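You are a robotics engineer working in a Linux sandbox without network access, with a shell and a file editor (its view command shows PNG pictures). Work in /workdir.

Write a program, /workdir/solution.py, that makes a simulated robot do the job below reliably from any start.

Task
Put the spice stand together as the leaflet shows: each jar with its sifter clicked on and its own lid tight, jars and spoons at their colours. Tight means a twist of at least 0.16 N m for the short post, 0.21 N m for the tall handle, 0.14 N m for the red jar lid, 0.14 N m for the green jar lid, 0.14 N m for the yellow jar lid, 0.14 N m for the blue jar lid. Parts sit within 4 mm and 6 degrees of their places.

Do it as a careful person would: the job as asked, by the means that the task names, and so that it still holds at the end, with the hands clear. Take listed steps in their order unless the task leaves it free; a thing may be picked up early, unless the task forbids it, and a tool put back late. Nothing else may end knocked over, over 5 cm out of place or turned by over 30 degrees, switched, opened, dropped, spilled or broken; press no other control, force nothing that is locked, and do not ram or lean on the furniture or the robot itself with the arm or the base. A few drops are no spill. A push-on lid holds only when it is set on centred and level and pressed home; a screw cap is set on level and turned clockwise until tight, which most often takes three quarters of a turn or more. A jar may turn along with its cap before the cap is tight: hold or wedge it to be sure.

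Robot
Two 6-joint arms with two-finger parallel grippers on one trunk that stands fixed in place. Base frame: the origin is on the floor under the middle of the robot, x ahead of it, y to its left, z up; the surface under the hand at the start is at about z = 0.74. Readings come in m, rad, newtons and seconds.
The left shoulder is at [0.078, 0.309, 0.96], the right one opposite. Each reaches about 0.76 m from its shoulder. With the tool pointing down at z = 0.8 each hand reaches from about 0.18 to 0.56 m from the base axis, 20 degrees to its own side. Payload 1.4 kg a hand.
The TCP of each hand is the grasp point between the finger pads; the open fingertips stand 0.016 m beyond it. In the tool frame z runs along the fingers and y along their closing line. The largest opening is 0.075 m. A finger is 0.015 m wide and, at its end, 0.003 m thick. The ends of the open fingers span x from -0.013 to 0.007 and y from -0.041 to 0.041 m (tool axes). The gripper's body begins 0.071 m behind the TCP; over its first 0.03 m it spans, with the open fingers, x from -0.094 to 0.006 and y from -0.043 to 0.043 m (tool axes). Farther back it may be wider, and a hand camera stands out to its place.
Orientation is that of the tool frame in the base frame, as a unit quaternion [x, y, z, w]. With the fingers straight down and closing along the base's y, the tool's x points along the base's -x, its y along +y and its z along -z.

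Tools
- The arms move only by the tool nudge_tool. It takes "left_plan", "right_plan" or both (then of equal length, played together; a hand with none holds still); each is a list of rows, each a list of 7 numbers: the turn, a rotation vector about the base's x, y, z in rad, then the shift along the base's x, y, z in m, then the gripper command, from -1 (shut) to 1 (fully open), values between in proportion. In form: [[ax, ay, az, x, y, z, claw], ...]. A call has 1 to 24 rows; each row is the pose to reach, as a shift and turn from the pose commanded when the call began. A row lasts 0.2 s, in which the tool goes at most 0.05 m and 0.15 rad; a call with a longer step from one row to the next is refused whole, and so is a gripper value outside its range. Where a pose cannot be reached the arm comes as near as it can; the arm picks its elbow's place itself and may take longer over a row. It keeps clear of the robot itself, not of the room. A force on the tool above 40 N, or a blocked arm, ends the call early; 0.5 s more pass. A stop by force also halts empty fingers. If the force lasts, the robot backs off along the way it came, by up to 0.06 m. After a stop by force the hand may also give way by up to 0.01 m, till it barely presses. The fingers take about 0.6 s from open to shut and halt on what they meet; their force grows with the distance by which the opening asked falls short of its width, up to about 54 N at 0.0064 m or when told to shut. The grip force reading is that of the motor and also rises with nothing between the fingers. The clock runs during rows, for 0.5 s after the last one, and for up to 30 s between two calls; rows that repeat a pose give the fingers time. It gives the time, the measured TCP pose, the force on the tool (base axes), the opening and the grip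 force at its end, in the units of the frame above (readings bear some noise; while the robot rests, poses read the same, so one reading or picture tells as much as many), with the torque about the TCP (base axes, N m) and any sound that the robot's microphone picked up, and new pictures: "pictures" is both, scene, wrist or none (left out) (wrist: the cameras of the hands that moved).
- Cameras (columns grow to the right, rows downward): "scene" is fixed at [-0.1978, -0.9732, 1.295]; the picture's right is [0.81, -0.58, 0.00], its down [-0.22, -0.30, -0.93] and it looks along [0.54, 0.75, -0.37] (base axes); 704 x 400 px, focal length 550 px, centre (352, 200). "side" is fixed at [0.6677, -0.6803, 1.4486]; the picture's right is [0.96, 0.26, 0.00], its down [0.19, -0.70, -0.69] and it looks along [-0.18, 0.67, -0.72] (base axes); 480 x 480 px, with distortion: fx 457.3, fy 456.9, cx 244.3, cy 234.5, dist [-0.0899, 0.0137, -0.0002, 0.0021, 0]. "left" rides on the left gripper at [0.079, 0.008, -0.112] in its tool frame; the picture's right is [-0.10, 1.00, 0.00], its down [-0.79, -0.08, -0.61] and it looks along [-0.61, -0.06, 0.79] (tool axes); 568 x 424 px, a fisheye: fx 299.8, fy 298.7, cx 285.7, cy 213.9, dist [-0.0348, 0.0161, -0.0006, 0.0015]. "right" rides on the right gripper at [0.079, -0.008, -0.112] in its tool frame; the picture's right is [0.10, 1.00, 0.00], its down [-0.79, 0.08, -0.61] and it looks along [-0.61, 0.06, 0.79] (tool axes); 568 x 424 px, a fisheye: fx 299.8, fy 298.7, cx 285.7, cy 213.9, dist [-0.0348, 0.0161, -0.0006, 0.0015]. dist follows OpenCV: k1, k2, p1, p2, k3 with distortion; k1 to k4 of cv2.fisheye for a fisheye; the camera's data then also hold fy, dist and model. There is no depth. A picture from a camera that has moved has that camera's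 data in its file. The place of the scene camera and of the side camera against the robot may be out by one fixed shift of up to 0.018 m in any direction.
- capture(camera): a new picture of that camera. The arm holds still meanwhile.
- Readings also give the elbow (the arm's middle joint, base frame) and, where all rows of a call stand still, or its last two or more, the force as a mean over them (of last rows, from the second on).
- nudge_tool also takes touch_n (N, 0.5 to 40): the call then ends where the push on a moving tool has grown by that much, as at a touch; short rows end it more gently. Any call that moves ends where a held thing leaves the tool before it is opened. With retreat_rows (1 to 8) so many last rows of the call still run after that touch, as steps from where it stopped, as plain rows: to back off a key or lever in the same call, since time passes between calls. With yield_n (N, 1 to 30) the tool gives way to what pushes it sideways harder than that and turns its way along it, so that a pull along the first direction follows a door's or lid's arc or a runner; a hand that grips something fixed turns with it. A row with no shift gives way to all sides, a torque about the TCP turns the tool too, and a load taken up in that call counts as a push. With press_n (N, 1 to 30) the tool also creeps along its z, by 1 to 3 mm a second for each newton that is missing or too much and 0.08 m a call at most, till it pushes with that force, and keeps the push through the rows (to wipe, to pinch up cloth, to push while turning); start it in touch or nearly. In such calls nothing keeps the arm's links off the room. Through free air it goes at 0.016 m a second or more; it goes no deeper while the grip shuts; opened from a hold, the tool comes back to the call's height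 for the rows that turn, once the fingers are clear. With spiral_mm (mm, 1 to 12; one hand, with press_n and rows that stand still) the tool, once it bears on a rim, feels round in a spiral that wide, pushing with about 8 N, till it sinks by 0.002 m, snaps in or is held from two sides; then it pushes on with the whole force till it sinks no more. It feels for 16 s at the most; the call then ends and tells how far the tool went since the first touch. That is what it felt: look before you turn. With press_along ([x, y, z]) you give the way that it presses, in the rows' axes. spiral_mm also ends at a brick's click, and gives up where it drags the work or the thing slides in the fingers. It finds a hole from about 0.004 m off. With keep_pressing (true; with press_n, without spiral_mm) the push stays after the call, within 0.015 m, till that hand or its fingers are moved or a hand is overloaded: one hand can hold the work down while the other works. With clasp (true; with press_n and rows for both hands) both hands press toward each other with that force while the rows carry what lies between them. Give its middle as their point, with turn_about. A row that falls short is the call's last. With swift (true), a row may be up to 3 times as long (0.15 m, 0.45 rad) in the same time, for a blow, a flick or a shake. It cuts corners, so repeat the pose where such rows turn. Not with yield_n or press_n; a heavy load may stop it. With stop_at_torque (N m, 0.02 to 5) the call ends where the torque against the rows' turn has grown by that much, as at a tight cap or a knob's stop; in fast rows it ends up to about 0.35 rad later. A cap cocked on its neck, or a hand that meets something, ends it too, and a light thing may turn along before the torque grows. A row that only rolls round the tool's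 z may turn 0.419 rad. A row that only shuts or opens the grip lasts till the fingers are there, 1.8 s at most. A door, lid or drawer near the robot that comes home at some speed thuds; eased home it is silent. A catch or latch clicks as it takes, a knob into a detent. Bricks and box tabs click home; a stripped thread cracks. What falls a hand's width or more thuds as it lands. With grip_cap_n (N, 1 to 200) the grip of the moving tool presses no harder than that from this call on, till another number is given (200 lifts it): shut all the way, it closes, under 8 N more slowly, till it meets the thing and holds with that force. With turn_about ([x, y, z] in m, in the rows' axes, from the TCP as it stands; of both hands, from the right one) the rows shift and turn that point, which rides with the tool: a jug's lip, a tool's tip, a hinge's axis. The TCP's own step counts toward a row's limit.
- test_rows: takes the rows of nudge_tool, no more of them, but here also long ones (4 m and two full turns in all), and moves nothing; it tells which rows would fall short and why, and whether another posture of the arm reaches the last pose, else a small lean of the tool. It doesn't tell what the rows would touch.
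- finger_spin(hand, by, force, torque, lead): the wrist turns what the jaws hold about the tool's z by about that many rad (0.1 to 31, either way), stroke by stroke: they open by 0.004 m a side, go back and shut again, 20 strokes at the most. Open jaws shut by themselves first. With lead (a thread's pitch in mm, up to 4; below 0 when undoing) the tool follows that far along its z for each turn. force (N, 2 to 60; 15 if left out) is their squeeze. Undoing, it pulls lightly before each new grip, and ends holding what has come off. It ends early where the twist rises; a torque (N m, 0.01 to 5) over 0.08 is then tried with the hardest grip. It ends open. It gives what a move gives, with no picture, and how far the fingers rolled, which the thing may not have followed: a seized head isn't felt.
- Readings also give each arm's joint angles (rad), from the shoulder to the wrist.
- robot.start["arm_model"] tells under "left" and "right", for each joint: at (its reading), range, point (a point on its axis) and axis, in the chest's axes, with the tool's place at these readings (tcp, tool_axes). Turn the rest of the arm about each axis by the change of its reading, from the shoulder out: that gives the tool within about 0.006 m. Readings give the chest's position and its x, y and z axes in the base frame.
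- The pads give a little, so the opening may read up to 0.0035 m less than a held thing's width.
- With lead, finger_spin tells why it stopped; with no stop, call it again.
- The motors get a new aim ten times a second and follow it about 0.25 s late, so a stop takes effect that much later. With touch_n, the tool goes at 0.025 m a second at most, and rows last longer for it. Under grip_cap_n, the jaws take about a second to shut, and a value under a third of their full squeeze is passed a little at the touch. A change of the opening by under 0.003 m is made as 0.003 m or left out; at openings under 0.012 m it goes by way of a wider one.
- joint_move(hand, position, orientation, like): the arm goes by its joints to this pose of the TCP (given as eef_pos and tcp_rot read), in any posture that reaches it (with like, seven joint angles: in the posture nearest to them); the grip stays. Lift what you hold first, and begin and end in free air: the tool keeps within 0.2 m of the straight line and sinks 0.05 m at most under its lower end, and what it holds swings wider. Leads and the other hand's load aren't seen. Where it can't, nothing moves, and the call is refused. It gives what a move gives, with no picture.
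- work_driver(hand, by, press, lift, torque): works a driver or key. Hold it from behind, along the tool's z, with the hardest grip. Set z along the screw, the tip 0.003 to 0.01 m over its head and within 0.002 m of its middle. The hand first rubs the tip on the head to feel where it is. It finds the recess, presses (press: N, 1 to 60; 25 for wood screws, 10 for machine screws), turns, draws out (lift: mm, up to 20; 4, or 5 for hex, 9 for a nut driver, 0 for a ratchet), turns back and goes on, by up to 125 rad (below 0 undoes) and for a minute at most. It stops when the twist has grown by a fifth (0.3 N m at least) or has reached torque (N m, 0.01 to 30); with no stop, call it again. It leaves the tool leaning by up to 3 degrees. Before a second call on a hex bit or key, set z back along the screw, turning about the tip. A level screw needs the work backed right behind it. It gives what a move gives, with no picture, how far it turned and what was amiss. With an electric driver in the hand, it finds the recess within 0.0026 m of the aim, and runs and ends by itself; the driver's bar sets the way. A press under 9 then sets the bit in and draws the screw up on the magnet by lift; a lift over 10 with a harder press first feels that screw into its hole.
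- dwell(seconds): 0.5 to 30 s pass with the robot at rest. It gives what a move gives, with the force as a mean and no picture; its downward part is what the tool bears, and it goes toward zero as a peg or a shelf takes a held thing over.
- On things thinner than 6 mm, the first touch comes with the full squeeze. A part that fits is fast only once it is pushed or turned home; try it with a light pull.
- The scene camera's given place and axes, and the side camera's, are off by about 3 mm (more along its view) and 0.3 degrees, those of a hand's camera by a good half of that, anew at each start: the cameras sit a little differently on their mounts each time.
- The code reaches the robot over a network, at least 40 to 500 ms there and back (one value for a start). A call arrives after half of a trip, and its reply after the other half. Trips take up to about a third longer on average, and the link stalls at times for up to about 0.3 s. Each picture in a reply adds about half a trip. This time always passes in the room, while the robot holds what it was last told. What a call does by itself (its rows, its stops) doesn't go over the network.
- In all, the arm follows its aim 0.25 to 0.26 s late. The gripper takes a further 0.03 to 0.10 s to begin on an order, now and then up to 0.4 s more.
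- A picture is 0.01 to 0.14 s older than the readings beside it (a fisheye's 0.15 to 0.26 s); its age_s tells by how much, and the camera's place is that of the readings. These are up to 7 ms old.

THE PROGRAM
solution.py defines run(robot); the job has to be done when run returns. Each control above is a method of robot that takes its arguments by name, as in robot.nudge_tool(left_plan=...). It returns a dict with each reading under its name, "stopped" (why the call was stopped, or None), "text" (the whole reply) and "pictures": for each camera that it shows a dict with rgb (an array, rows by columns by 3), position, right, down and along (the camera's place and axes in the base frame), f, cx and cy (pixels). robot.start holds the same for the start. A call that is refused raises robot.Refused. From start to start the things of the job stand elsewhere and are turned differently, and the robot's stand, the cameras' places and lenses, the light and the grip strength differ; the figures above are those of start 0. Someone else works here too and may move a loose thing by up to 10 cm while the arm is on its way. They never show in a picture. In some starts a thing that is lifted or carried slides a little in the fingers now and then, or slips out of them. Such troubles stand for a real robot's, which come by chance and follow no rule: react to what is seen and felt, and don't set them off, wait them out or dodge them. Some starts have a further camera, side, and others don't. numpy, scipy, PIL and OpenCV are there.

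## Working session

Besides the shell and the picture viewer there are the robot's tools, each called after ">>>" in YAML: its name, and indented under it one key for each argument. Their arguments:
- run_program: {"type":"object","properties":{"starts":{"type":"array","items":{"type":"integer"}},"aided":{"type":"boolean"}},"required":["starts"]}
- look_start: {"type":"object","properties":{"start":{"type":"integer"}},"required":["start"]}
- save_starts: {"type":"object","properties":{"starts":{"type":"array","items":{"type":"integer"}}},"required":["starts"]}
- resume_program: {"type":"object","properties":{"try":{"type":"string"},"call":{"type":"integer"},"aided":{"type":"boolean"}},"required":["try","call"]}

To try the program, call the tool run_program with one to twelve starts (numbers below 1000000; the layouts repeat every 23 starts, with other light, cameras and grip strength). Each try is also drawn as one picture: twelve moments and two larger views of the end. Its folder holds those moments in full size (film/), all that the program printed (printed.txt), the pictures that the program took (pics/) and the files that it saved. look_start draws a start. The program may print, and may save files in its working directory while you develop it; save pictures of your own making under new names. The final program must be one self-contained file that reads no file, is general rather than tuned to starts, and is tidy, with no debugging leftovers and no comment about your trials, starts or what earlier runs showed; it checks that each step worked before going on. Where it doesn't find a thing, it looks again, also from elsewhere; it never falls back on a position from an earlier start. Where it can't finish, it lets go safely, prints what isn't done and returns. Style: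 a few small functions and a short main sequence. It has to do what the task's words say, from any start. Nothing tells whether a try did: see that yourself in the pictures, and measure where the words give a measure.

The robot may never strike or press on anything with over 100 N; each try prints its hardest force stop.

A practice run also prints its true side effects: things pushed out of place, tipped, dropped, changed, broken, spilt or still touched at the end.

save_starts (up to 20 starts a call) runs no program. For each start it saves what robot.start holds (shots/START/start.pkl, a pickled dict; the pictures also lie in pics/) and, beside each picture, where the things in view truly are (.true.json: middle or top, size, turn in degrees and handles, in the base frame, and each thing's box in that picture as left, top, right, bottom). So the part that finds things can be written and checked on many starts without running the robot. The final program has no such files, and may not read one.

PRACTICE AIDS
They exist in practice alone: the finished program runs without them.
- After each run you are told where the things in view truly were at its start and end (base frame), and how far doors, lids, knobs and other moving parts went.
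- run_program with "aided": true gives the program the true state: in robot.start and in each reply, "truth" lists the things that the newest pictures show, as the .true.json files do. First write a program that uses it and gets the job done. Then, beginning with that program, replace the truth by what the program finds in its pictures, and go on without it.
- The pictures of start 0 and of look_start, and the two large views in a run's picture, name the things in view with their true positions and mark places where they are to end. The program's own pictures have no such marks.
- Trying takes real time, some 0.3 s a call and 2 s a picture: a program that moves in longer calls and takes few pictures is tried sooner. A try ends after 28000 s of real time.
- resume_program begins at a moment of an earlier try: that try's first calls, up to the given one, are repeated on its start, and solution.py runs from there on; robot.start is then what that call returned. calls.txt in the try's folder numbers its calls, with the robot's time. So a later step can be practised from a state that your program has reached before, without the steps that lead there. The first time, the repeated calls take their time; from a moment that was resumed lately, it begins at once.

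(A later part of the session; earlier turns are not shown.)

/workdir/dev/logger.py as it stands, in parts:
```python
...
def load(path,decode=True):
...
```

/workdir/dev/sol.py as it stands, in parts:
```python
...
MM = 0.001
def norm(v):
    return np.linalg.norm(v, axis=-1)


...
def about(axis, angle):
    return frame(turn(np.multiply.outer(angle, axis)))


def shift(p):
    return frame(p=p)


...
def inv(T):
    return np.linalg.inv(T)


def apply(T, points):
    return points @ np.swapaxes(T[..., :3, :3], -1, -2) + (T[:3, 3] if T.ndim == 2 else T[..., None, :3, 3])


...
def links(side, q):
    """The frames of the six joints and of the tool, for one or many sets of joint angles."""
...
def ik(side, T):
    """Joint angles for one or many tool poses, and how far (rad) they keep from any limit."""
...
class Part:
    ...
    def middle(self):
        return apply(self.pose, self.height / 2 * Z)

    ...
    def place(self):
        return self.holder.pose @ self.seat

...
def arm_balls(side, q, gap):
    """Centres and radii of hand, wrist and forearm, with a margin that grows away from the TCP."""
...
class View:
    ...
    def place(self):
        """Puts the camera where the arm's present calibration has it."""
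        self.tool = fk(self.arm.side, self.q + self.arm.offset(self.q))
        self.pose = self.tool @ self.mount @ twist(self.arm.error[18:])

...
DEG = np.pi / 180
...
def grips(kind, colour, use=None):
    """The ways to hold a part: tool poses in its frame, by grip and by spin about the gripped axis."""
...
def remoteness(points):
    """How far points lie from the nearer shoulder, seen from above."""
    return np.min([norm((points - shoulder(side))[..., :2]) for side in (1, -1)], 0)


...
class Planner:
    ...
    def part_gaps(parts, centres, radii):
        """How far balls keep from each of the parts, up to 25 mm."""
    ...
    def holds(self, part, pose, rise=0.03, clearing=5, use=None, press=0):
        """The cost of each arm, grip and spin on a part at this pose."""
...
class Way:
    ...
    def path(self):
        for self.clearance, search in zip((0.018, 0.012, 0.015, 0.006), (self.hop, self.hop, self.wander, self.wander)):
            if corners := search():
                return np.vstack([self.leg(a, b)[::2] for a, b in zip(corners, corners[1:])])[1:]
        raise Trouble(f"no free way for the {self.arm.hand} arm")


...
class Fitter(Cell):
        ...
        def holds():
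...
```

View /workdir/pics/sheet.jpg

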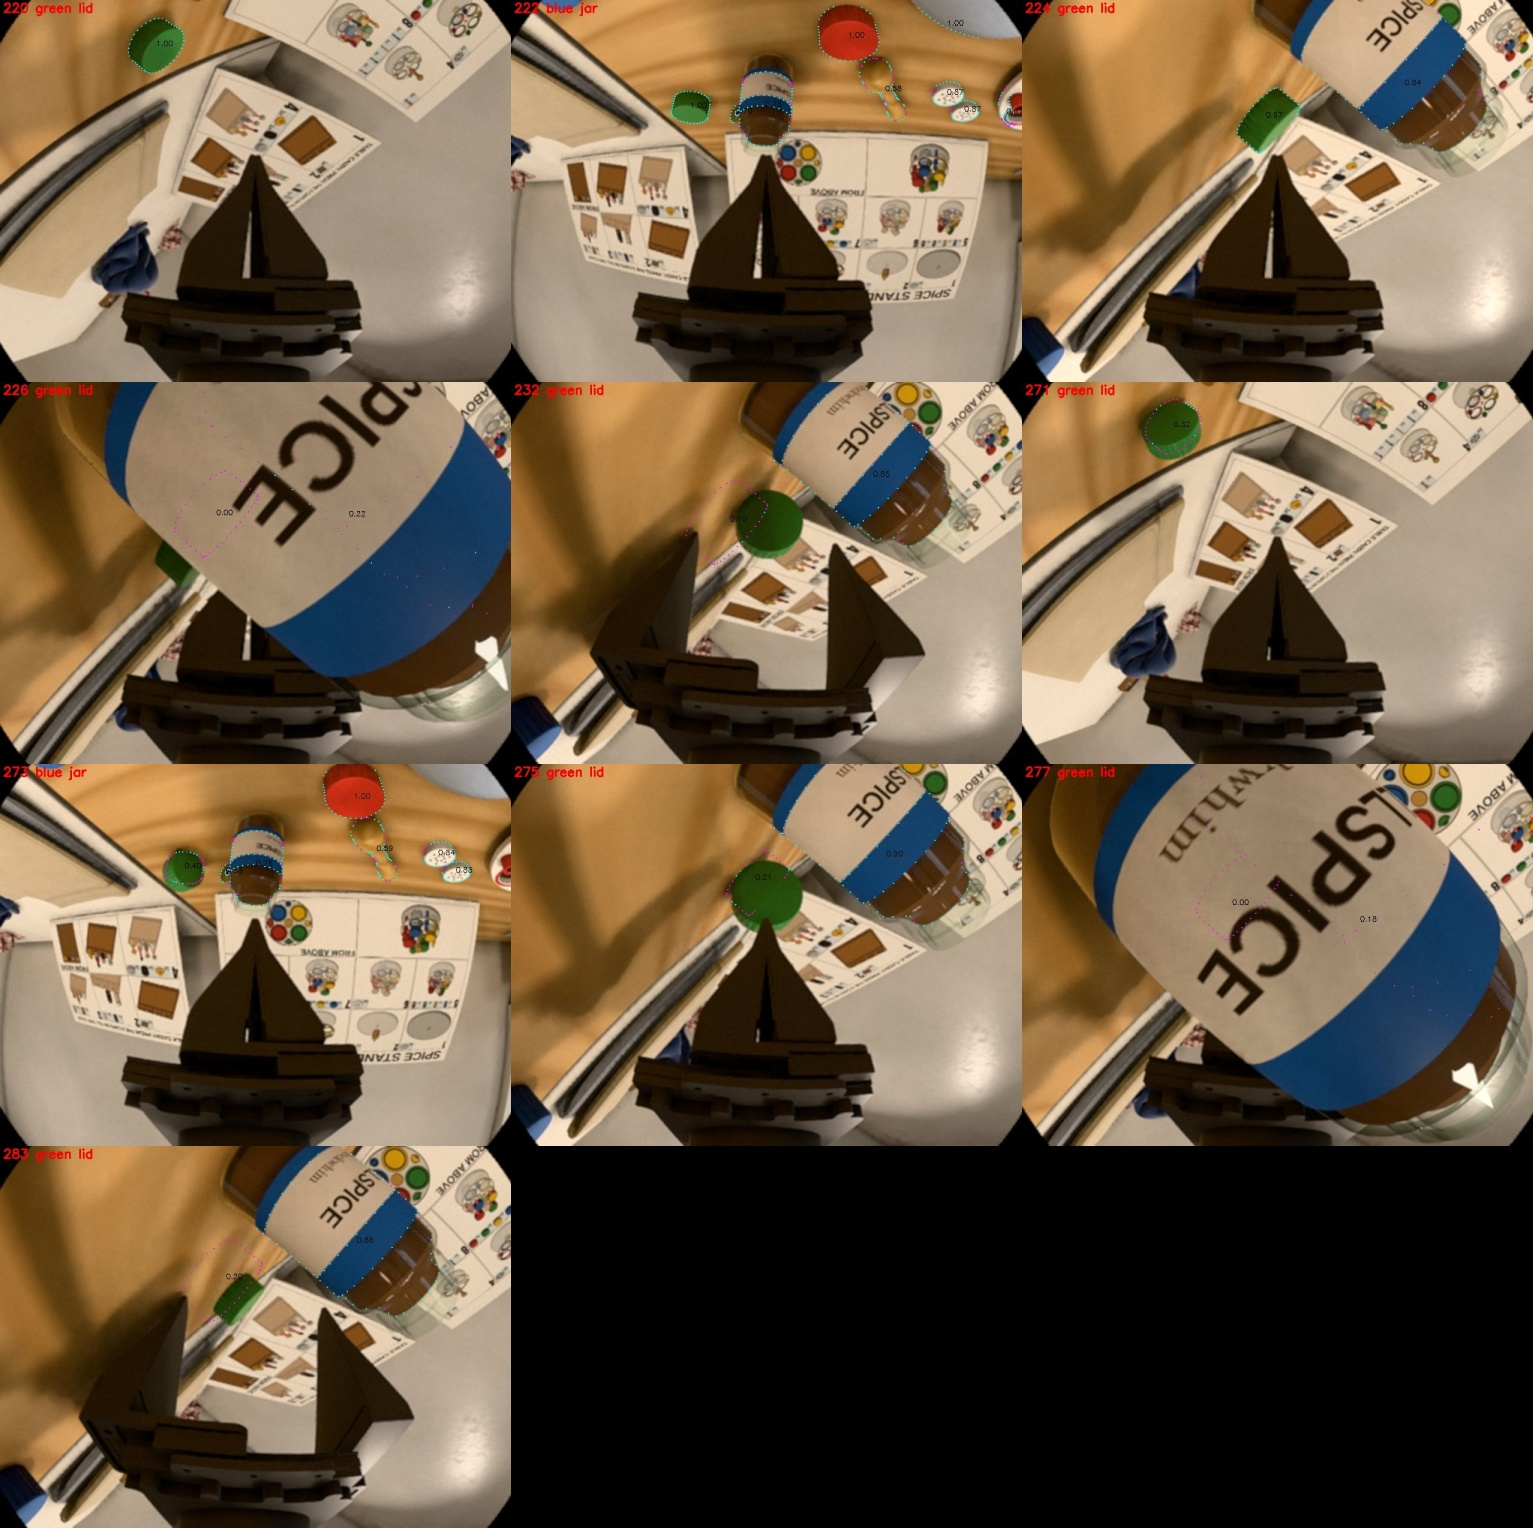

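```bash
cd /workdir && python3 - <<'E'
import cv2,numpy as np
ims=[cv2.resize(cv2.imread(f'runs/053_start142/v/{n:04d}.jpg'),None,fx=.75,fy=.75,interpolation=cv2.INTER_AREA) for n in (427,434,501,505)]
cv2.imwrite('pics/sheet.jpg',np.vstack([np.hstack(ims[:2]),np.hstack(ims[2:])]))
E
sed -n '433,442p;503,512p' runs/053_start142/calls.txt | cut -c1-260; for r in runs/*_start{4,27,50,73,96,119}; do [ -f $r/log.txt ] && { echo == $r; grep -E "CARRY.*(post|PULL)|MOVE.*post|TROUBLE|END|GAVE" $r/log.txt | cut -c1-130 | head -14; }; done
```

```text
433 948.1 s nudge_tool
434 949.0 s nudge_tool
435 950.4 s nudge_tool
436 951.5 s nudge_tool
437 952.5 s nudge_tool
438 953.6 s nudge_tool
439 955.5 s nudge_tool
440 956.8 s nudge_tool
441 957.7 s joint_move
442 959.1 s nudge_tool
503 1111.0 s nudge_tool
504 1112.3 s nudge_tool
505 1113.1 s nudge_tool
506 1114.8 s nudge_tool
507 1115.8 s nudge_tool
508 1116.9 s nudge_tool
509 1118.8 s nudge_tool
510 1120.0 s nudge_tool
511 1120.9 s joint_move
512 1122.4 s nudge_tool
== runs/040_start27
[115 264s] TROUBLE something has been moved
[257 569s] CARRY l post h53 t-105 p56 i55 -> lying [0.32, 0.15]
[287 644s] MOVE r post h30 t44 p46 i0 -> up [0.43, 0.04]
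[683 1495s] TROUBLE something has been moved
[686 1499s] TROUBLE no free way for the left arm
[688 1506s] TROUBLE no free way for the left arm
[690 1514s] TROUBLE no free way for the left arm
[692 1521s] TROUBLE no free way for the left arm
[694 1528s] TROUBLE no free way for the left arm
[696 1536s] TROUBLE no free way for the left arm
[696 1536s] GAVE UP yellow jar
[698 1543s] TROUBLE no free way for the left arm
[700 1550s] TROUBLE no free way for the left arm
[702 1558s] TROUBLE no free way for the left arm
== runs/046_start96
[220 453s] CARRY r green lid PULL t-67 p67 i53 -> up [0.71, -0.05]
[269 555s] CARRY r green lid PULL t-67 p67 i53 -> up [0.71, -0.06]
[284 592s] CARRY r green lid PULL t45 p45 i43 -> up [0.67, -0.07]
[367 766s] CARRY l post h53 t-105 p61 i60 -> lying [0.24, 0.17]
[396 828s] MOVE r post h21 t44 p46 i0 -> up [0.42, 0.03]
[1549 2932s] TROUBLE the right hand does not get where it should
[1720 3217s] END real 3549 cpu 198 pics 492 moves 2741 MB 274
```

View /workdir/pics/sheet.jpg

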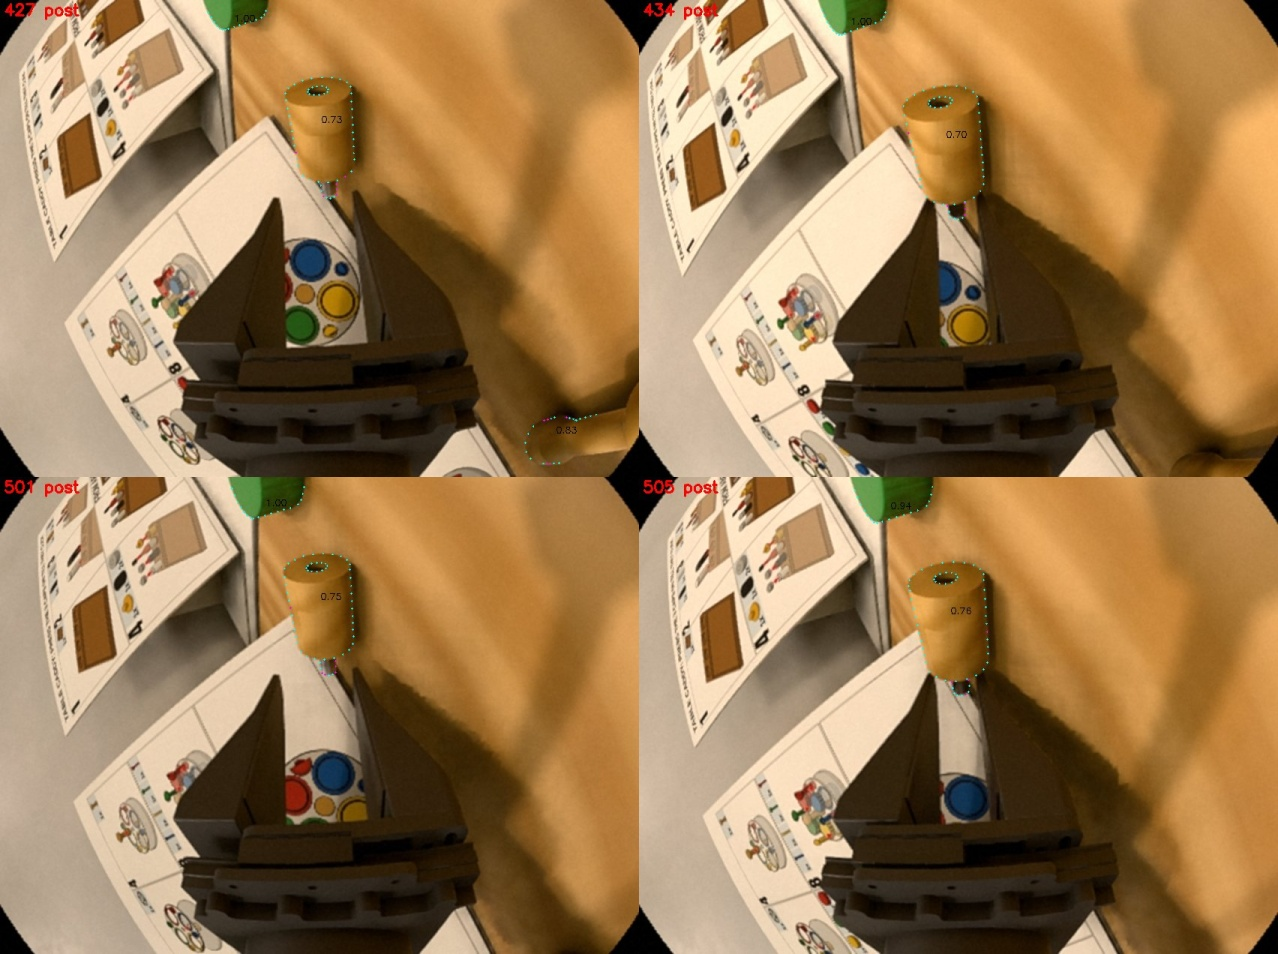

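```bash
cd /workdir && cat > /tmp/a.py <<'E'
import sys; sys.path[:0]=['/workdir/dev','/workdir']
import sol,pickle
from sol import *
np.set_printoptions(precision=1,suppress=True,linewidth=200)
for ck in ('0397','0490'):
    job=pickle.load(open(f'runs/053_start142/ck_{ck}.pkl','rb'))[0]
    p=job.scene.post; g=grips('post',None)
    print(ck,p.middle*1e3,p.pose[:3,2],remoteness(p.middle))
    for roll in (0,5,10):
        pose=p.pose@about(Z,roll*DEG)
        c=job.planner.holds(p,pose)
        for i in np.argsort(c.ravel())[:8]:
            a,gr,sp=np.unravel_index(i,c.shape)
            if not np.isfinite(c[a,gr,sp]): break
            t=g.tools[gr,sp]; T=pose@t
            print(' roll',roll,a,'h%.0f'%(g.points[gr][2]*1e3),'depth %.0f'%(apply(inv(t),g.points[gr])[2]*1e3),'t%.0f p%.0f i%.0f'%(np.degrees(np.arccos(-t[2,2]))*np.sign(t[2,0]),np.degrees(np.arccos(-T[2,2])),np.degrees(np.arcsin(abs(T[2,1])))),'cost %.2f'%c[a,gr,sp],'spare %.2f'%ik(job.arms[a].side,T)[1])
E
python3 /tmp/a.py
```

```text
0397 [742.   53.9 753.3] [ 0.3  0.9 -0. ] 0.7249896062685655
 roll 0 0 h53 depth 15 t-105 p61 i60 cost 8.99 spare 0.28
 roll 0 0 h53 depth 15 t-120 p64 i60 cost 9.32 spare 0.23
 roll 0 0 h53 depth 9 t-105 p61 i60 cost 11.46 spare 0.25
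 roll 0 0 h53 depth 9 t-120 p64 i60 cost 13.16 spare 0.20
 roll 0 0 h53 depth 3 t-120 p64 i60 cost 25.25 spare 0.17
 roll 5 0 h53 depth 15 t-105 p56 i55 cost 8.98 spare 0.23
 roll 5 0 h53 depth 15 t-120 p60 i55 cost 9.40 spare 0.17
 roll 5 0 h53 depth 9 t-105 p56 i55 cost 10.81 spare 0.20
 roll 5 0 h53 depth 9 t-120 p60 i55 cost 12.37 spare 0.13
 roll 10 0 h53 depth 15 t-105 p51 i50 cost 9.15 spare 0.15
 roll 10 0 h53 depth 15 t-105 p66 i65 cost 9.16 spare 0.31
 roll 10 0 h53 depth 15 t-120 p68 i65 cost 9.79 spare 0.26
 roll 10 0 h21 depth 15 t-90 p50 i50 cost 10.32 spare 0.11
 roll 10 0 h13 depth 15 t-90 p50 i50 cost 10.37 spare 0.11
 roll 10 0 h53 depth 9 t-105 p51 i50 cost 10.54 spare 0.10
 roll 10 0 h6 depth 15 t-90 p50 i50 cost 10.91 spare 0.11
 roll 10 0 h53 depth 9 t-120 p68 i65 cost 15.06 spare 0.24
0490 [767.2  39.7 752.9] [ 0.3  1.  -0. ] 0.753574961247837
 roll 0 0 h53 depth 15 t-105 p61 i60 cost 5.54 spare 0.08
```

```bash
cd /workdir && for s in 139 143 144 145 147 148 149; do echo "== $s"; grep -B4 -E "TROUBLE" runs/053_start$s/log.txt | cut -c1-230; done
```

```text
== 139
[215 508s]   robot:  the right forearm leant on something, up to 4 N
[215 508s]   push at [-1.1 -0.  11.8] F [-7.2, 0.8, 3.7]
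[216 511s]   robot: stopped in row 11 (right hand): the arm was blocked; the commanded pose is now the measured one the right forearm leant on something, up to 15 N
[217 512s]   push at [-0.7 -0.1 11.8] F [-0.7, 0.0, 0.2]
[217 512s] TROUBLE the post meets something
--
[394 953s]   push at [ 3.  -0.4 11.5] F [-3.8, -1.5, 3.7]
[395 957s]   push at [-2.8  3.1 11.9] F [-5.7, 1.1, 4.4]
[396 960s]   push at [-0.4 -4.  11.4] F [-2.2, -1.6, 2.9]
[397 961s]   look post 0.86 moved [ 0.5 -0.2  1. ] 0.1deg low:
[398 962s] TROUBLE the post does not enter its seat
== 143
[499 1010s]   look plate 0.85 moved [-0.  0.  0.] 0.0deg low:
[502 1013s]   settle 3 [-0.7 -0.  -0.2] bias [ 0.  -2.6 -3.6 -0.4 -0.9  2. ] spare 0.68
[503 1015s]   grip 20.0 F 41
[504 1017s]   robot: stopped in row 5 (left hand): the held thing left the tool; the commanded pose is now the measured one
[505 1018s] TROUBLE the left arm was stopped
--
[784 1568s]   grip 45.2 F 26
[786 1570s]   look yellow jar 0.82 moved [-0.2  1.5  0.2] 0.8deg low:
[786 1570s]   wander 4 0.4s
[787 1574s]   robot: stopped in row 5 (right hand): the held thing left the tool; the commanded pose is now the measured one
[788 1575s] TROUBLE the right arm was stopped
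--
[1615 3133s]   push at [ 2.  -0.4 16.6] F [0.5, 2.8, 7.4]
[1616 3136s]   push at [-1.1  4.  15.8] F [1.8, 2.0, 5.1]
[1617 3140s]   push at [-0.7 -4.5 15.4] F [-2.2, -2.7, 5.3]
[1618 3141s]   look green lid 0.89 moved [0.  0.4 0.8] 0.1deg low:
[1619 3142s] TROUBLE the green lid does not enter its seat
== 144
[594 1285s]   grip 45.3 F 26
[596 1288s]   look blue jar 0.87 moved [-1.1  1.6 -0.3] 1.0deg low:
[596 1288s]   wander 4 1.1s
[597 1292s]   robot: stopped in row 4 (right hand): the held thing left the tool; the commanded pose is now the measured one
[598 1293s] TROUBLE the right arm was stopped
== 145
[756 1390s]   settle 2 [ 0.9  0.2 -0.2] bias [-1.3 -2.8 -3.2 -2.3 -0.9 -3.1] spare 0.65
[757 1392s]   grip 36.1 F 21
[759 1395s]   look sifter 1.00 moved [-0.2  0.1 -0.2] 0.2deg low:
[762 1405s]   look sifter 1.00 moved [-1.1  3.4 -2.8] 1.0deg low:
[762 1405s] TROUBLE something has been moved
== 147
[104 237s] MOUNT post real 356 cpu 33 pics 88 moves 199 MB 219
[104 237s] CARRY r post h21 t-131 p40 i0 -> lying [0.44, 0.02]
[106 253s]   look post 0.84 moved [ 0. -0.  0.] 0.0deg low:
[108 260s]   look yellow jar 0.10 moved [-0. -0.  0.] 0.0deg low:
[108 260s] TROUBLE something has been moved
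--
[612 1261s]   settle 1 [ 0.2 -0.1 -1.1] bias [ 0.7 -5.4  0.4 -3.5 -0.7  2.8] spare 0.76
[613 1264s]   grip 45.4 F 32
[615 1266s]   look red jar 0.76 moved [ 0.7  1.2 -0.1] 0.4deg low:
[616 1269s]   robot: stopped in row 6 (right hand): the held thing left the tool; the commanded pose is now the measured one
[617 1270s] TROUBLE the right arm was stopped
== 148
[78 194s]   look sifter 0.97 moved [-0.3 -0.5  0.1] 0.0deg low:
[78 194s] CARRY r base h23 t-15 p15 i0 -> up [0.41, -0.05]
[81 202s]   look base 0.94 moved [ 0.1  0.2 -0.1] 0.0deg low:
[83 205s]   look base 0.13 moved [ 0.   0.1 -0.1] 0.0deg low:
[83 205s] TROUBLE something has been moved
--
[1350 2875s]   look yellow spoon 0.83 moved [-0.2 -0.   0.1] 0.1deg low:
[1350 2875s] STANDS yellow spoon [-3.4  2.4  0.6] tilt 4.3 skew -56.9  
[1350 2875s] SWIVEL yellow spoon left width 12 span -57 tilt 14 cost 0.8
[1352 2883s]   robot:  left hand out of reach, approached as far as the arm can: row 8 (row 8: joint 4 at its end (1 is at the shoulder); short by 0.011 m and 0.0 rad)
[1353 2884s] TROUBLE the left arm was stopped
== 149
[1663 3642s]   push at [-3.4  3.2 59.5] F [-0.7, -0.7, 2.6]
[1664 3644s]   push at [-2.8  2.5 58.4] F [0.1, 0.7, 1.9]
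[1665 3648s]   push at [-1.2 -3.8 60.2] F [-2.3, 0.2, 2.6]
[1666 3649s]   look green spoon 0.75 moved [ 0.3 -0.2  1.1] 0.2deg low:
[1667 3650s] TROUBLE the green spoon does not enter its seat
```

```bash
cd /workdir && grep -lE "leant|rammed|knock|thud" runs/0{41,46,49,53}_*/log.txt; grep -hE "robot:" runs/0{41,46,49,53}_*/log.txt | sed -E 's/^\[[0-9]+ [0-9]+s\] +robot: *//; s/[0-9.]+/N/g' | cut -c1-120 | sort | uniq -c | sort -rn | head -30; grep -E "leant" runs/0{41,46,49,53}_*/log.txt | cut -c1-200 | head -30; grep -E "MOVE|CARRY|PUT|MOUNT" runs/053_start139/log.txt | head -16 | cut -c1-150
```

```text
runs/041_start88/log.txt
runs/053_start139/log.txt
    231 stopped in row N (right hand): the torque grew by the amount asked; the commanded pose is now the measured one
    184 heard: snap
    113 stopped in row N (left hand): the torque grew by the amount asked; the commanded pose is now the measured one
     27 the right forearm leant on something, up to N N
      8 stopped in row N (right hand): the held thing left the tool; the commanded pose is now the measured one
      5 the left forearm leant on something, up to N N
      5 stopped in row N (left hand): the held thing left the tool; the commanded pose is now the measured one
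      5 right hand out of reach, approached as far as the arm can: row N (row N: the arm can't take that pose from this posture;
      3 right hand out of reach, approached as far as the arm can: row N (row N: the arm would meet the robot's body; short by N
      1 stopped in row N (right hand): the arm was blocked; the commanded pose is now the measured one the right forearm leant o
      1 left hand out of reach, approached as far as the arm can: row N (row N: joint N at its end (N is at the shoulder); short
runs/041_start88/log.txt:[1579 3126s]   robot:  the left forearm leant on something, up to 5 N
runs/041_start88/log.txt:[1580 3127s]   robot:  the left forearm leant on something, up to 5 N
runs/041_start88/log.txt:[1582 3129s]   robot:  the left forearm leant on something, up to 5 N
runs/041_start88/log.txt:[1583 3130s]   robot:  the left forearm leant on something, up to 5 N
runs/041_start88/log.txt:[1584 3133s]   robot:  the left forearm leant on something, up to 5 N
runs/053_start139/log.txt:[215 508s]   robot:  the right forearm leant on something, up to 4 N
runs/053_start139/log.txt:[216 511s]   robot: stopped in row 11 (right hand): the arm was blocked; the commanded pose is now the measured one the right forearm leant on something, up to 15 N
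runs/053_start139/log.txt:[317 744s]   robot:  the right forearm leant on something, up to 4 N
runs/053_start139/log.txt:[319 751s]   robot:  the right forearm leant on something, up to 4 N
runs/053_start139/log.txt:[320 754s]   robot:  the right forearm leant on something, up to 8 N
runs/053_start139/log.txt:[328 779s]   robot:  the right forearm leant on something, up to 9 N
runs/053_start139/log.txt:[336 793s]   robot:  the right forearm leant on something, up to 5 N
runs/053_start139/log.txt:[338 800s]   robot:  the right forearm leant on something, up to 4 N
runs/053_start139/log.txt:[340 806s]   robot:  the right forearm leant on something, up to 5 N
runs/053_start139/log.txt:[344 817s]   robot:  the right forearm leant on something, up to 8 N
runs/053_start139/log.txt:[345 820s]   robot:  the right forearm leant on something, up to 7 N
runs/053_start139/log.txt:[349 833s]   robot:  the right forearm leant on something, up to 5 N
runs/053_start139/log.txt:[360 853s]   robot:  the right forearm leant on something, up to 6 N
runs/053_start139/log.txt:[361 856s]   robot:  the right forearm leant on something, up to 5 N
runs/053_start139/log.txt:[365 869s]   robot:  the right forearm leant on something, up to 4 N
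runs/053_start139/log.txt:[496 1184s]   robot:  the right forearm leant on something, up to 6 N
runs/053_start139/log.txt:[499 1194s]   robot:  the right forearm leant on something, up to 5 N
runs/053_start139/log.txt:[501 1200s]   robot:  the right forearm leant on something, up to 8 N
runs/053_start139/log.txt:[504 1209s]   robot:  the right forearm leant on something, up to 6 N
runs/053_start139/log.txt:[508 1220s]   robot:  the right forearm leant on something, up to 7 N
runs/053_start139/log.txt:[509 1224s]   robot:  the right forearm leant on something, up to 6 N
runs/053_start139/log.txt:[517 1238s]   robot:  the right forearm leant on something, up to 7 N
runs/053_start139/log.txt:[518 1240s]   robot:  the right forearm leant on something, up to 8 N
runs/053_start139/log.txt:[519 1241s]   robot:  the right forearm leant on something, up to 5 N
runs/053_start139/log.txt:[520 1243s]   robot:  the right forearm leant on something, up to 5 N
[54 148s] CARRY r red jar h64 t-0 p0 i0 -> up [0.44, -0.3]
[73 189s] CARRY r handle h84 t65 p22 i0 -> up [0.34, -0.0]
[100 251s] CARRY r base h23 t-15 p15 i0 -> up [0.45, -0.1]
[150 360s] MOUNT post real 529 cpu 43 pics 131 moves 330 MB 216
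[150 360s] CARRY r post h30 t65 p31 i20 -> lying [0.35, -0.04]
[181 433s] MOVE r post h30 t53 p39 i15 -> up [0.46, -0.09]
[220 516s] PUT AWAY post
[234 550s] MOUNT post real 831 cpu 57 pics 189 moves 556 MB 250
[275 647s] MOVE r post h30 t53 p43 i25 -> up [0.46, -0.09]
[401 966s] PUT AWAY post
[414 996s] MOUNT post real 1566 cpu 71 pics 289 moves 1178 MB 250
[457 1097s] MOVE r post h30 t53 p43 i25 -> up [0.46, -0.09]
[673 1586s] MOUNT plate real 2481 cpu 90 pics 395 moves 1968 MB 250
[673 1586s] MOVE l plate h16 t-24 p23 i0 -> up [0.46, -0.1]
[707 1653s] MOUNT handle real 2588 cpu 100 pics 415 moves 2044 MB 250
[707 1653s] MOVE r handle h84 t-15 p15 i0 -> up [0.46, -0.1]
```

```bash
cd /workdir && ls runs/053_start139/v | awk -F. '$1>=195 && $1<=530' | tr '\n' ' '; awk -F'[][ ]' '($2>=1565 && $2<=1590)' runs/041_start88/log.txt | cut -c1-170;  awk -F'[][ ]' '($2>=195 && $2<=218) || ($2>=296 && $2<=335)' runs/053_start139/log.txt | cut -c1-170
```

```text
0201.jpg 0204.jpg 0206.jpg 0209.jpg 0211.jpg 0223.jpg 0225.jpg 0228.jpg 0234.jpg 0275.jpg 0277.jpg 0279.jpg 0281.jpg 0283.jpg 0290.jpg 0297.jpg 0300.jpg 0303.jpg 0305.jpg 0308.jpg 0310.jpg 0329.jpg 0332.jpg 0352.jpg 0355.jpg 0376.jpg 0379.jpg 0397.jpg 0404.jpg 0406.jpg 0408.jpg 0414.jpg 0457.jpg 0459.jpg 0461.jpg 0463.jpg 0465.jpg 0472.jpg 0479.jpg 0482.jpg 0484.jpg 0486.jpg 0489.jpg 0491.jpg 0511.jpg 0514.jpg 0519.jpg 0522.jpg [1565 3105s]   push at [-2.6 -0.3 11.8] F [-0.1, 2.1, 3.4]
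[1566 3106s]   push at [-2.7 -0.4 12.3] F [2.7, 0.5, -1.7]
[1567 3107s]   look blue spoon 0.73 moved [ 0.6 -0.4  0.9] 0.4deg low: blue jar 0.47 post 0.46
[1571 3113s]   look blue spoon 0.65 moved [-0.8 -0.8 -0.3] 1.1deg low: blue jar 0.44 handle 0.43
[1571 3113s] CONFIRM blue spoon [ 1.7 -1.  -0.3] tilt 2.1 
[1571 3113s] DONE blue spoon
[1571 3113s] MOUNT yellow spoon real 3645 cpu 210 pics 500 moves 2821 MB 259
[1571 3113s] MOVE l yellow spoon h58 t-69 p20 i0 -> up [0.48, -0.01]
[1573 3119s]   look yellow spoon 0.89 moved [-0. -0. -0.] 0.0deg low:
[1575 3122s]   look yellow spoon 0.89 moved [-0. -0. -0.] 0.0deg low:
[1577 3124s]   look yellow spoon 0.94 moved [-0. -0. -0.] 0.0deg low:
[1579 3126s]   robot:  the left forearm leant on something, up to 5 N
[1580 3127s]   robot:  the left forearm leant on something, up to 5 N
[1582 3129s]   robot:  the left forearm leant on something, up to 5 N
[1583 3130s]   robot:  the left forearm leant on something, up to 5 N
[1583 3130s]   settle 6 [ 2.1 -1.1 -0.1] bias [22.  -0.9  3.2 20.1 14.  23.6] spare 0.63
[1584 3133s]   robot:  the left forearm leant on something, up to 5 N
[1584 3133s]   grip 10.0 F 27
[1586 3135s]   look yellow spoon 0.91 moved [-0.   1.  -0.3] 0.6deg low:
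[1589 3144s]   look yellow spoon 0.97 moved [ 0.1 -0.7  1.6] 0.5deg low:
[197 462s]   settle 2 [-0.1 -0.8  0.3] bias [-1.5 -2.6 -0.8 -2.4 -0.9 -2.4] spare 0.78
[198 464s]   grip 26.0 F 7
[199 466s]   grip 25.7 F 40
[201 469s]   look post 0.65 moved [-0.9 -1.2 -0.6] 1.3deg low: plate 0.39
[204 480s]   look post 0.56 moved [1.  0.6 0.3] 1.2deg low:
[206 487s]   look green jar 0.78 moved [ 0. -0. -0.] 0.0deg low:
[209 496s]   look post 0.69 moved [-0.1  0.  -0.2] 0.5deg low:
[211 499s]   look post 0.89 moved [ 0.  -0.5 -0. ] 0.1deg low:
[213 502s]   settle 2 [-0.3  0.6  0. ] bias [-1.  -1.4  0.2 -0.7 -5.6  1.2] spare 0.45
[214 505s]   push at [-1.3  0.4 11.5] F [-3.9, 0.2, 3.7]
[215 508s]   robot:  the right forearm leant on something, up to 4 N
[215 508s]   push at [-1.1 -0.  11.8] F [-7.2, 0.8, 3.7]
[216 511s]   robot: stopped in row 11 (right hand): the arm was blocked; the commanded pose is now the measured one the right forearm leant on something, up to 15 N
[217 512s]   push at [-0.7 -0.1 11.8] F [-0.7, 0.0, 0.2]
[217 512s] TROUBLE the post meets something
[297 688s]   look post 0.82 moved [ 0.2 -0.2 -0.1] 0.5deg low:
[300 698s]   look post 0.86 moved [ 0.9 -0.1  0.1] 0.2deg low:
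[303 708s]   look yellow jar 0.82 moved [0. 0. 0.] 0.0deg low:
[305 714s]   look red jar 0.76 moved [-0.  -0.1  0. ] 0.0deg low:
[308 723s]   look post 0.80 moved [ 0.2  0.8 -0.7] 0.4deg low:
[310 725s]   look post 0.81 moved [-0.1 -0.6 -0.2] 0.1deg low:
[312 728s]   settle 2 [-0.8 -0.7 -1.3] bias [  1.6   0.7 -10.2   3.2  -3.9   0.3] spare 0.38
[313 731s]   push at [-4.1 -0.9 13. ] F [-2.1, -0.6, 4.4]
[314 734s]   push at [-1.   0.9 12.7] F [-7.4, 0.8, 3.6]
[315 738s]   push at [-3.6 -1.1 12.6] F [-1.9, -1.1, 4.4]
[316 741s]   push at [-0.1  1.2 11.9] F [-7.3, 1.8, 3.4]
[317 744s]   robot:  the right forearm leant on something, up to 4 N
[317 744s]   push at [-2.7 -1.1 12.8] F [-2.5, -1.2, 4.1]
[318 748s]   push at [-1.3 -1.5 12.3] F [0.9, -0.6, 3.6]
[319 751s]   robot:  the right forearm leant on something, up to 4 N
[319 751s]   push at [ 1.6  2.8 12.9] F [-10.6, 1.8, 5.9]
[320 754s]   robot:  the right forearm leant on something, up to 8 N
[320 754s]   push at [-1.1 -2.1 12.8] F [-5.1, 0.9, 3.4]
[321 757s]   push at [ 1.9  2.1 12.3] F [-8.4, 1.0, 5.2]
[322 760s]   push at [-4.1 -0.  12.9] F [-1.3, -0.1, 3.4]
[323 764s]   push at [-0.6 -2.  12.6] F [-4.6, 0.0, 4.1]
[324 767s]   push at [ 1.3  2.7 13. ] F [-1.2, 0.6, 4.2]
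[325 770s]   push at [-1.8 -2.3 12.8] F [-5.8, 0.2, 3.6]
[326 773s]   push at [ 1.6  1.2 12.5] F [-4.5, 0.2, 3.8]
[327 776s]   push at [-1.   1.7 12.7] F [-3.4, 1.6, 4.0]
[328 779s]   robot:  the right forearm leant on something, up to 9 N
[328 779s]   push at [-1.2 -3.4 12.8] F [-3.2, 0.0, 3.9]
[329 780s]   look post 0.83 moved [ 0.3 -0.3  0.6] 0.2deg low:
[332 784s]   look post 0.85 moved [-0.2  0.1 -0.5] 0.0deg low:
[334 787s]   settle 2 [-0.1 -0.6 -0.7] bias [ 1.  -0.3 -5.4  5.7 -6.  -0.4] spare 0.38
[335 790s]   push at [-4.7 -0.2 13.2] F [0.3, -0.6, 4.2]
```

View /workdir/runs/053_start139/film.png

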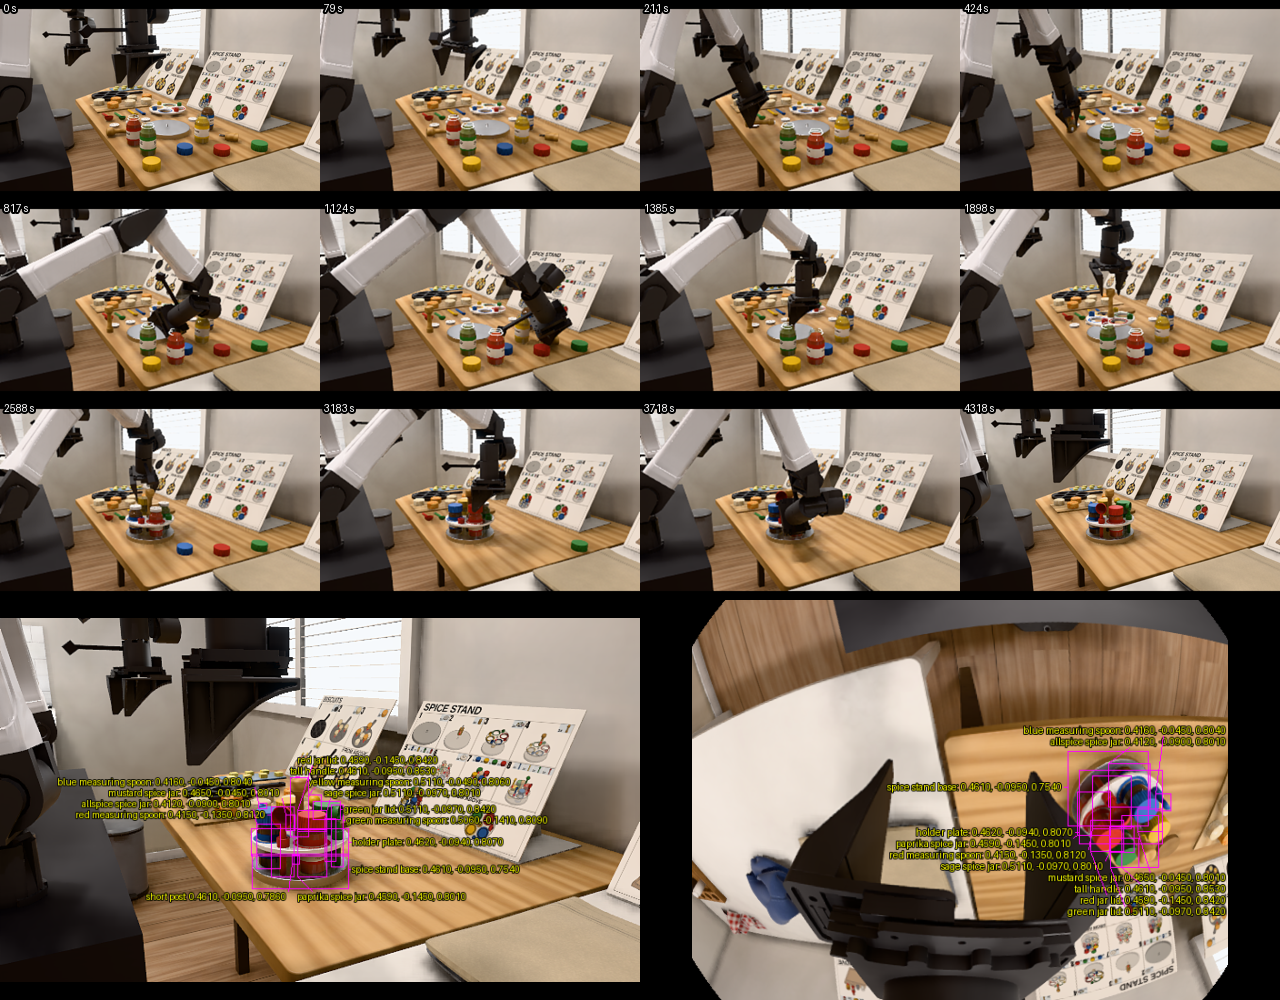

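```bash
cd /workdir && cat > /tmp/b.py <<'E'
import sys; sys.path[:0]=['/workdir/dev','/workdir']
import sol,pickle
from sol import *
np.set_printoptions(precision=2,suppress=True,linewidth=200)
job=pickle.load(open(f'runs/053_start139/ck_0673.pkl','rb'))[0]
sc=job.scene; p=sc.post; g=grips('post',None); arm=job.arms[1]
for q in sc.known: print(q.name,(q.middle[:2]*1e3).round(),end='; ')
print(); print('err',arm.error[:6]/DEG)
pose=p.place@shift(12*MM*Z)
c=job.planner.holds(p,pose)[1]
for gr in range(len(g.widths)):
    t=g.tools[gr,0]
    if abs(g.points[gr][2]-.03)<1e-4 and abs(np.degrees(np.arccos(-t[2,2]))*np.sign(t[2,0])-53)<1:
        for sp in np.argsort(c[gr])[:3]:
            T=pose@g.tools[gr,sp]; q,spare=ik(-1,T); ch=links(-1,q); cen,r=arm_balls(-1,q,.027)
            e,w=ch[2][:3,3],ch[3][:3,3]; cam=apply(T,np.array([87,-9,-122])*MM)
            u=np.clip((cam-e)@(w-e)/norm(w-e)**2,0,1)
            gaps=job.planner.part_gaps([o for o in sc.known if o is not p],cen[None],r)[0]
            print('depth %.0f'%(apply(inv(t),g.points[gr])[2]*1e3),'cost %.1f'%c[gr,sp],'q',q,'cam-forearm axis %.0f'%(norm(cam-e-u*(w-e))*1e3),'wrist',w,'knuckle',ch[4][:3,3],[(o.name,round(x*1e3)) for o,x in zip([o for o in sc.known if o is not p],gaps) if x<.02])
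E
python3 /tmp/b.py; python3 - <<'E'
import cv2,numpy as np
ims=[cv2.resize(cv2.imread(f'/workdir/runs/053_start139/v/{n:04d}.jpg'),None,fx=.75,fy=.75,interpolation=cv2.INTER_AREA) for n in (211,310)]
f=cv2.imread('/workdir/runs/053_start139/film.png')[205:395,0:320]
f=cv2.resize(f,(1278,759),interpolation=cv2.INTER_CUBIC); f=(255*(f/255.)**.6).astype(np.uint8)
cv2.imwrite('/workdir/pics/sheet.jpg',np.vstack([np.hstack(ims),f]))
E
```

```text
base [463. -96.]; plate [647. 126.]; green lid [ 705. -343.]; yellow lid [ 370. -300.]; blue lid [ 494. -261.]; red lid [ 585. -315.]; green jar [ 394. -225.]; yellow jar [ 583. -221.]; blue jar [ 668. -137.]; red jar [ 439. -303.]; green spoon [426. 144.]; yellow spoon [494. 166.]; blue spoon [532. 167.]; red spoon [376. 158.]; sifter [508.  53.]; sifter [681. -28.]; sifter [375.  42.]; sifter [442.  50.]; handle [346.  -4.]; post [463. -96.]; 
err [ 0.98 -0.6   0.66 -1.48  1.45 -2.41]
depth 15 cost 2.0 q [0.08 1.04 1.41 0.85 0.66 1.38] cam-forearm axis 114 wrist [ 0.51 -0.26  0.94] knuckle [ 0.5  -0.26  0.87] [('base', 14), ('blue lid', 17)]
depth 15 cost 6.8 q [ 0.85  1.06  1.37  0.89  2.48 -1.35] cam-forearm axis 115 wrist [0.36 0.04 0.94] knuckle [0.35 0.03 0.87] [('base', 14), ('handle', -17)]
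depth 15 cost 6.9 q [ 0.85  0.86  1.8   0.32  2.48 -1.78] cam-forearm axis 118 wrist [ 0.31 -0.01  0.94] knuckle [ 0.32 -0.    0.87] [('base', 14), ('handle', -27)]
depth 9 cost 1.5 q [0.1  1.05 1.42 0.82 0.66 1.4 ] cam-forearm axis 114 wrist [ 0.51 -0.26  0.94] knuckle [ 0.5  -0.26  0.87] [('base', 10), ('blue lid', 18)]
depth 9 cost 6.5 q [ 0.84  1.07  1.38  0.86  2.48 -1.37] cam-forearm axis 115 wrist [0.36 0.04 0.94] knuckle [0.35 0.03 0.87] [('base', 10), ('handle', -19)]
depth 9 cost 6.7 q [ 0.84  0.87  1.81  0.29  2.48 -1.8 ] cam-forearm axis 119 wrist [ 0.32 -0.01  0.94] knuckle [ 0.33 -0.    0.87] [('base', 10), ('handle', -24)]
depth 3 cost 1.4 q [0.11 1.05 1.43 0.79 0.65 1.42] cam-forearm axis 114 wrist [ 0.51 -0.25  0.94] knuckle [ 0.5  -0.25  0.86] [('base', 6), ('blue lid', 20)]
depth 3 cost 6.4 q [ 0.83  1.07  1.39  0.84  2.49 -1.39] cam-forearm axis 115 wrist [0.36 0.03 0.93] knuckle [0.36 0.03 0.86] [('base', 6), ('handle', -21)]
depth 3 cost 6.8 q [ 0.83  0.88  1.81  0.26  2.48 -1.82] cam-forearm axis 119 wrist [ 0.32 -0.02  0.93] knuckle [ 0.33 -0.01  0.86] [('base', 6), ('handle', -28)]
```

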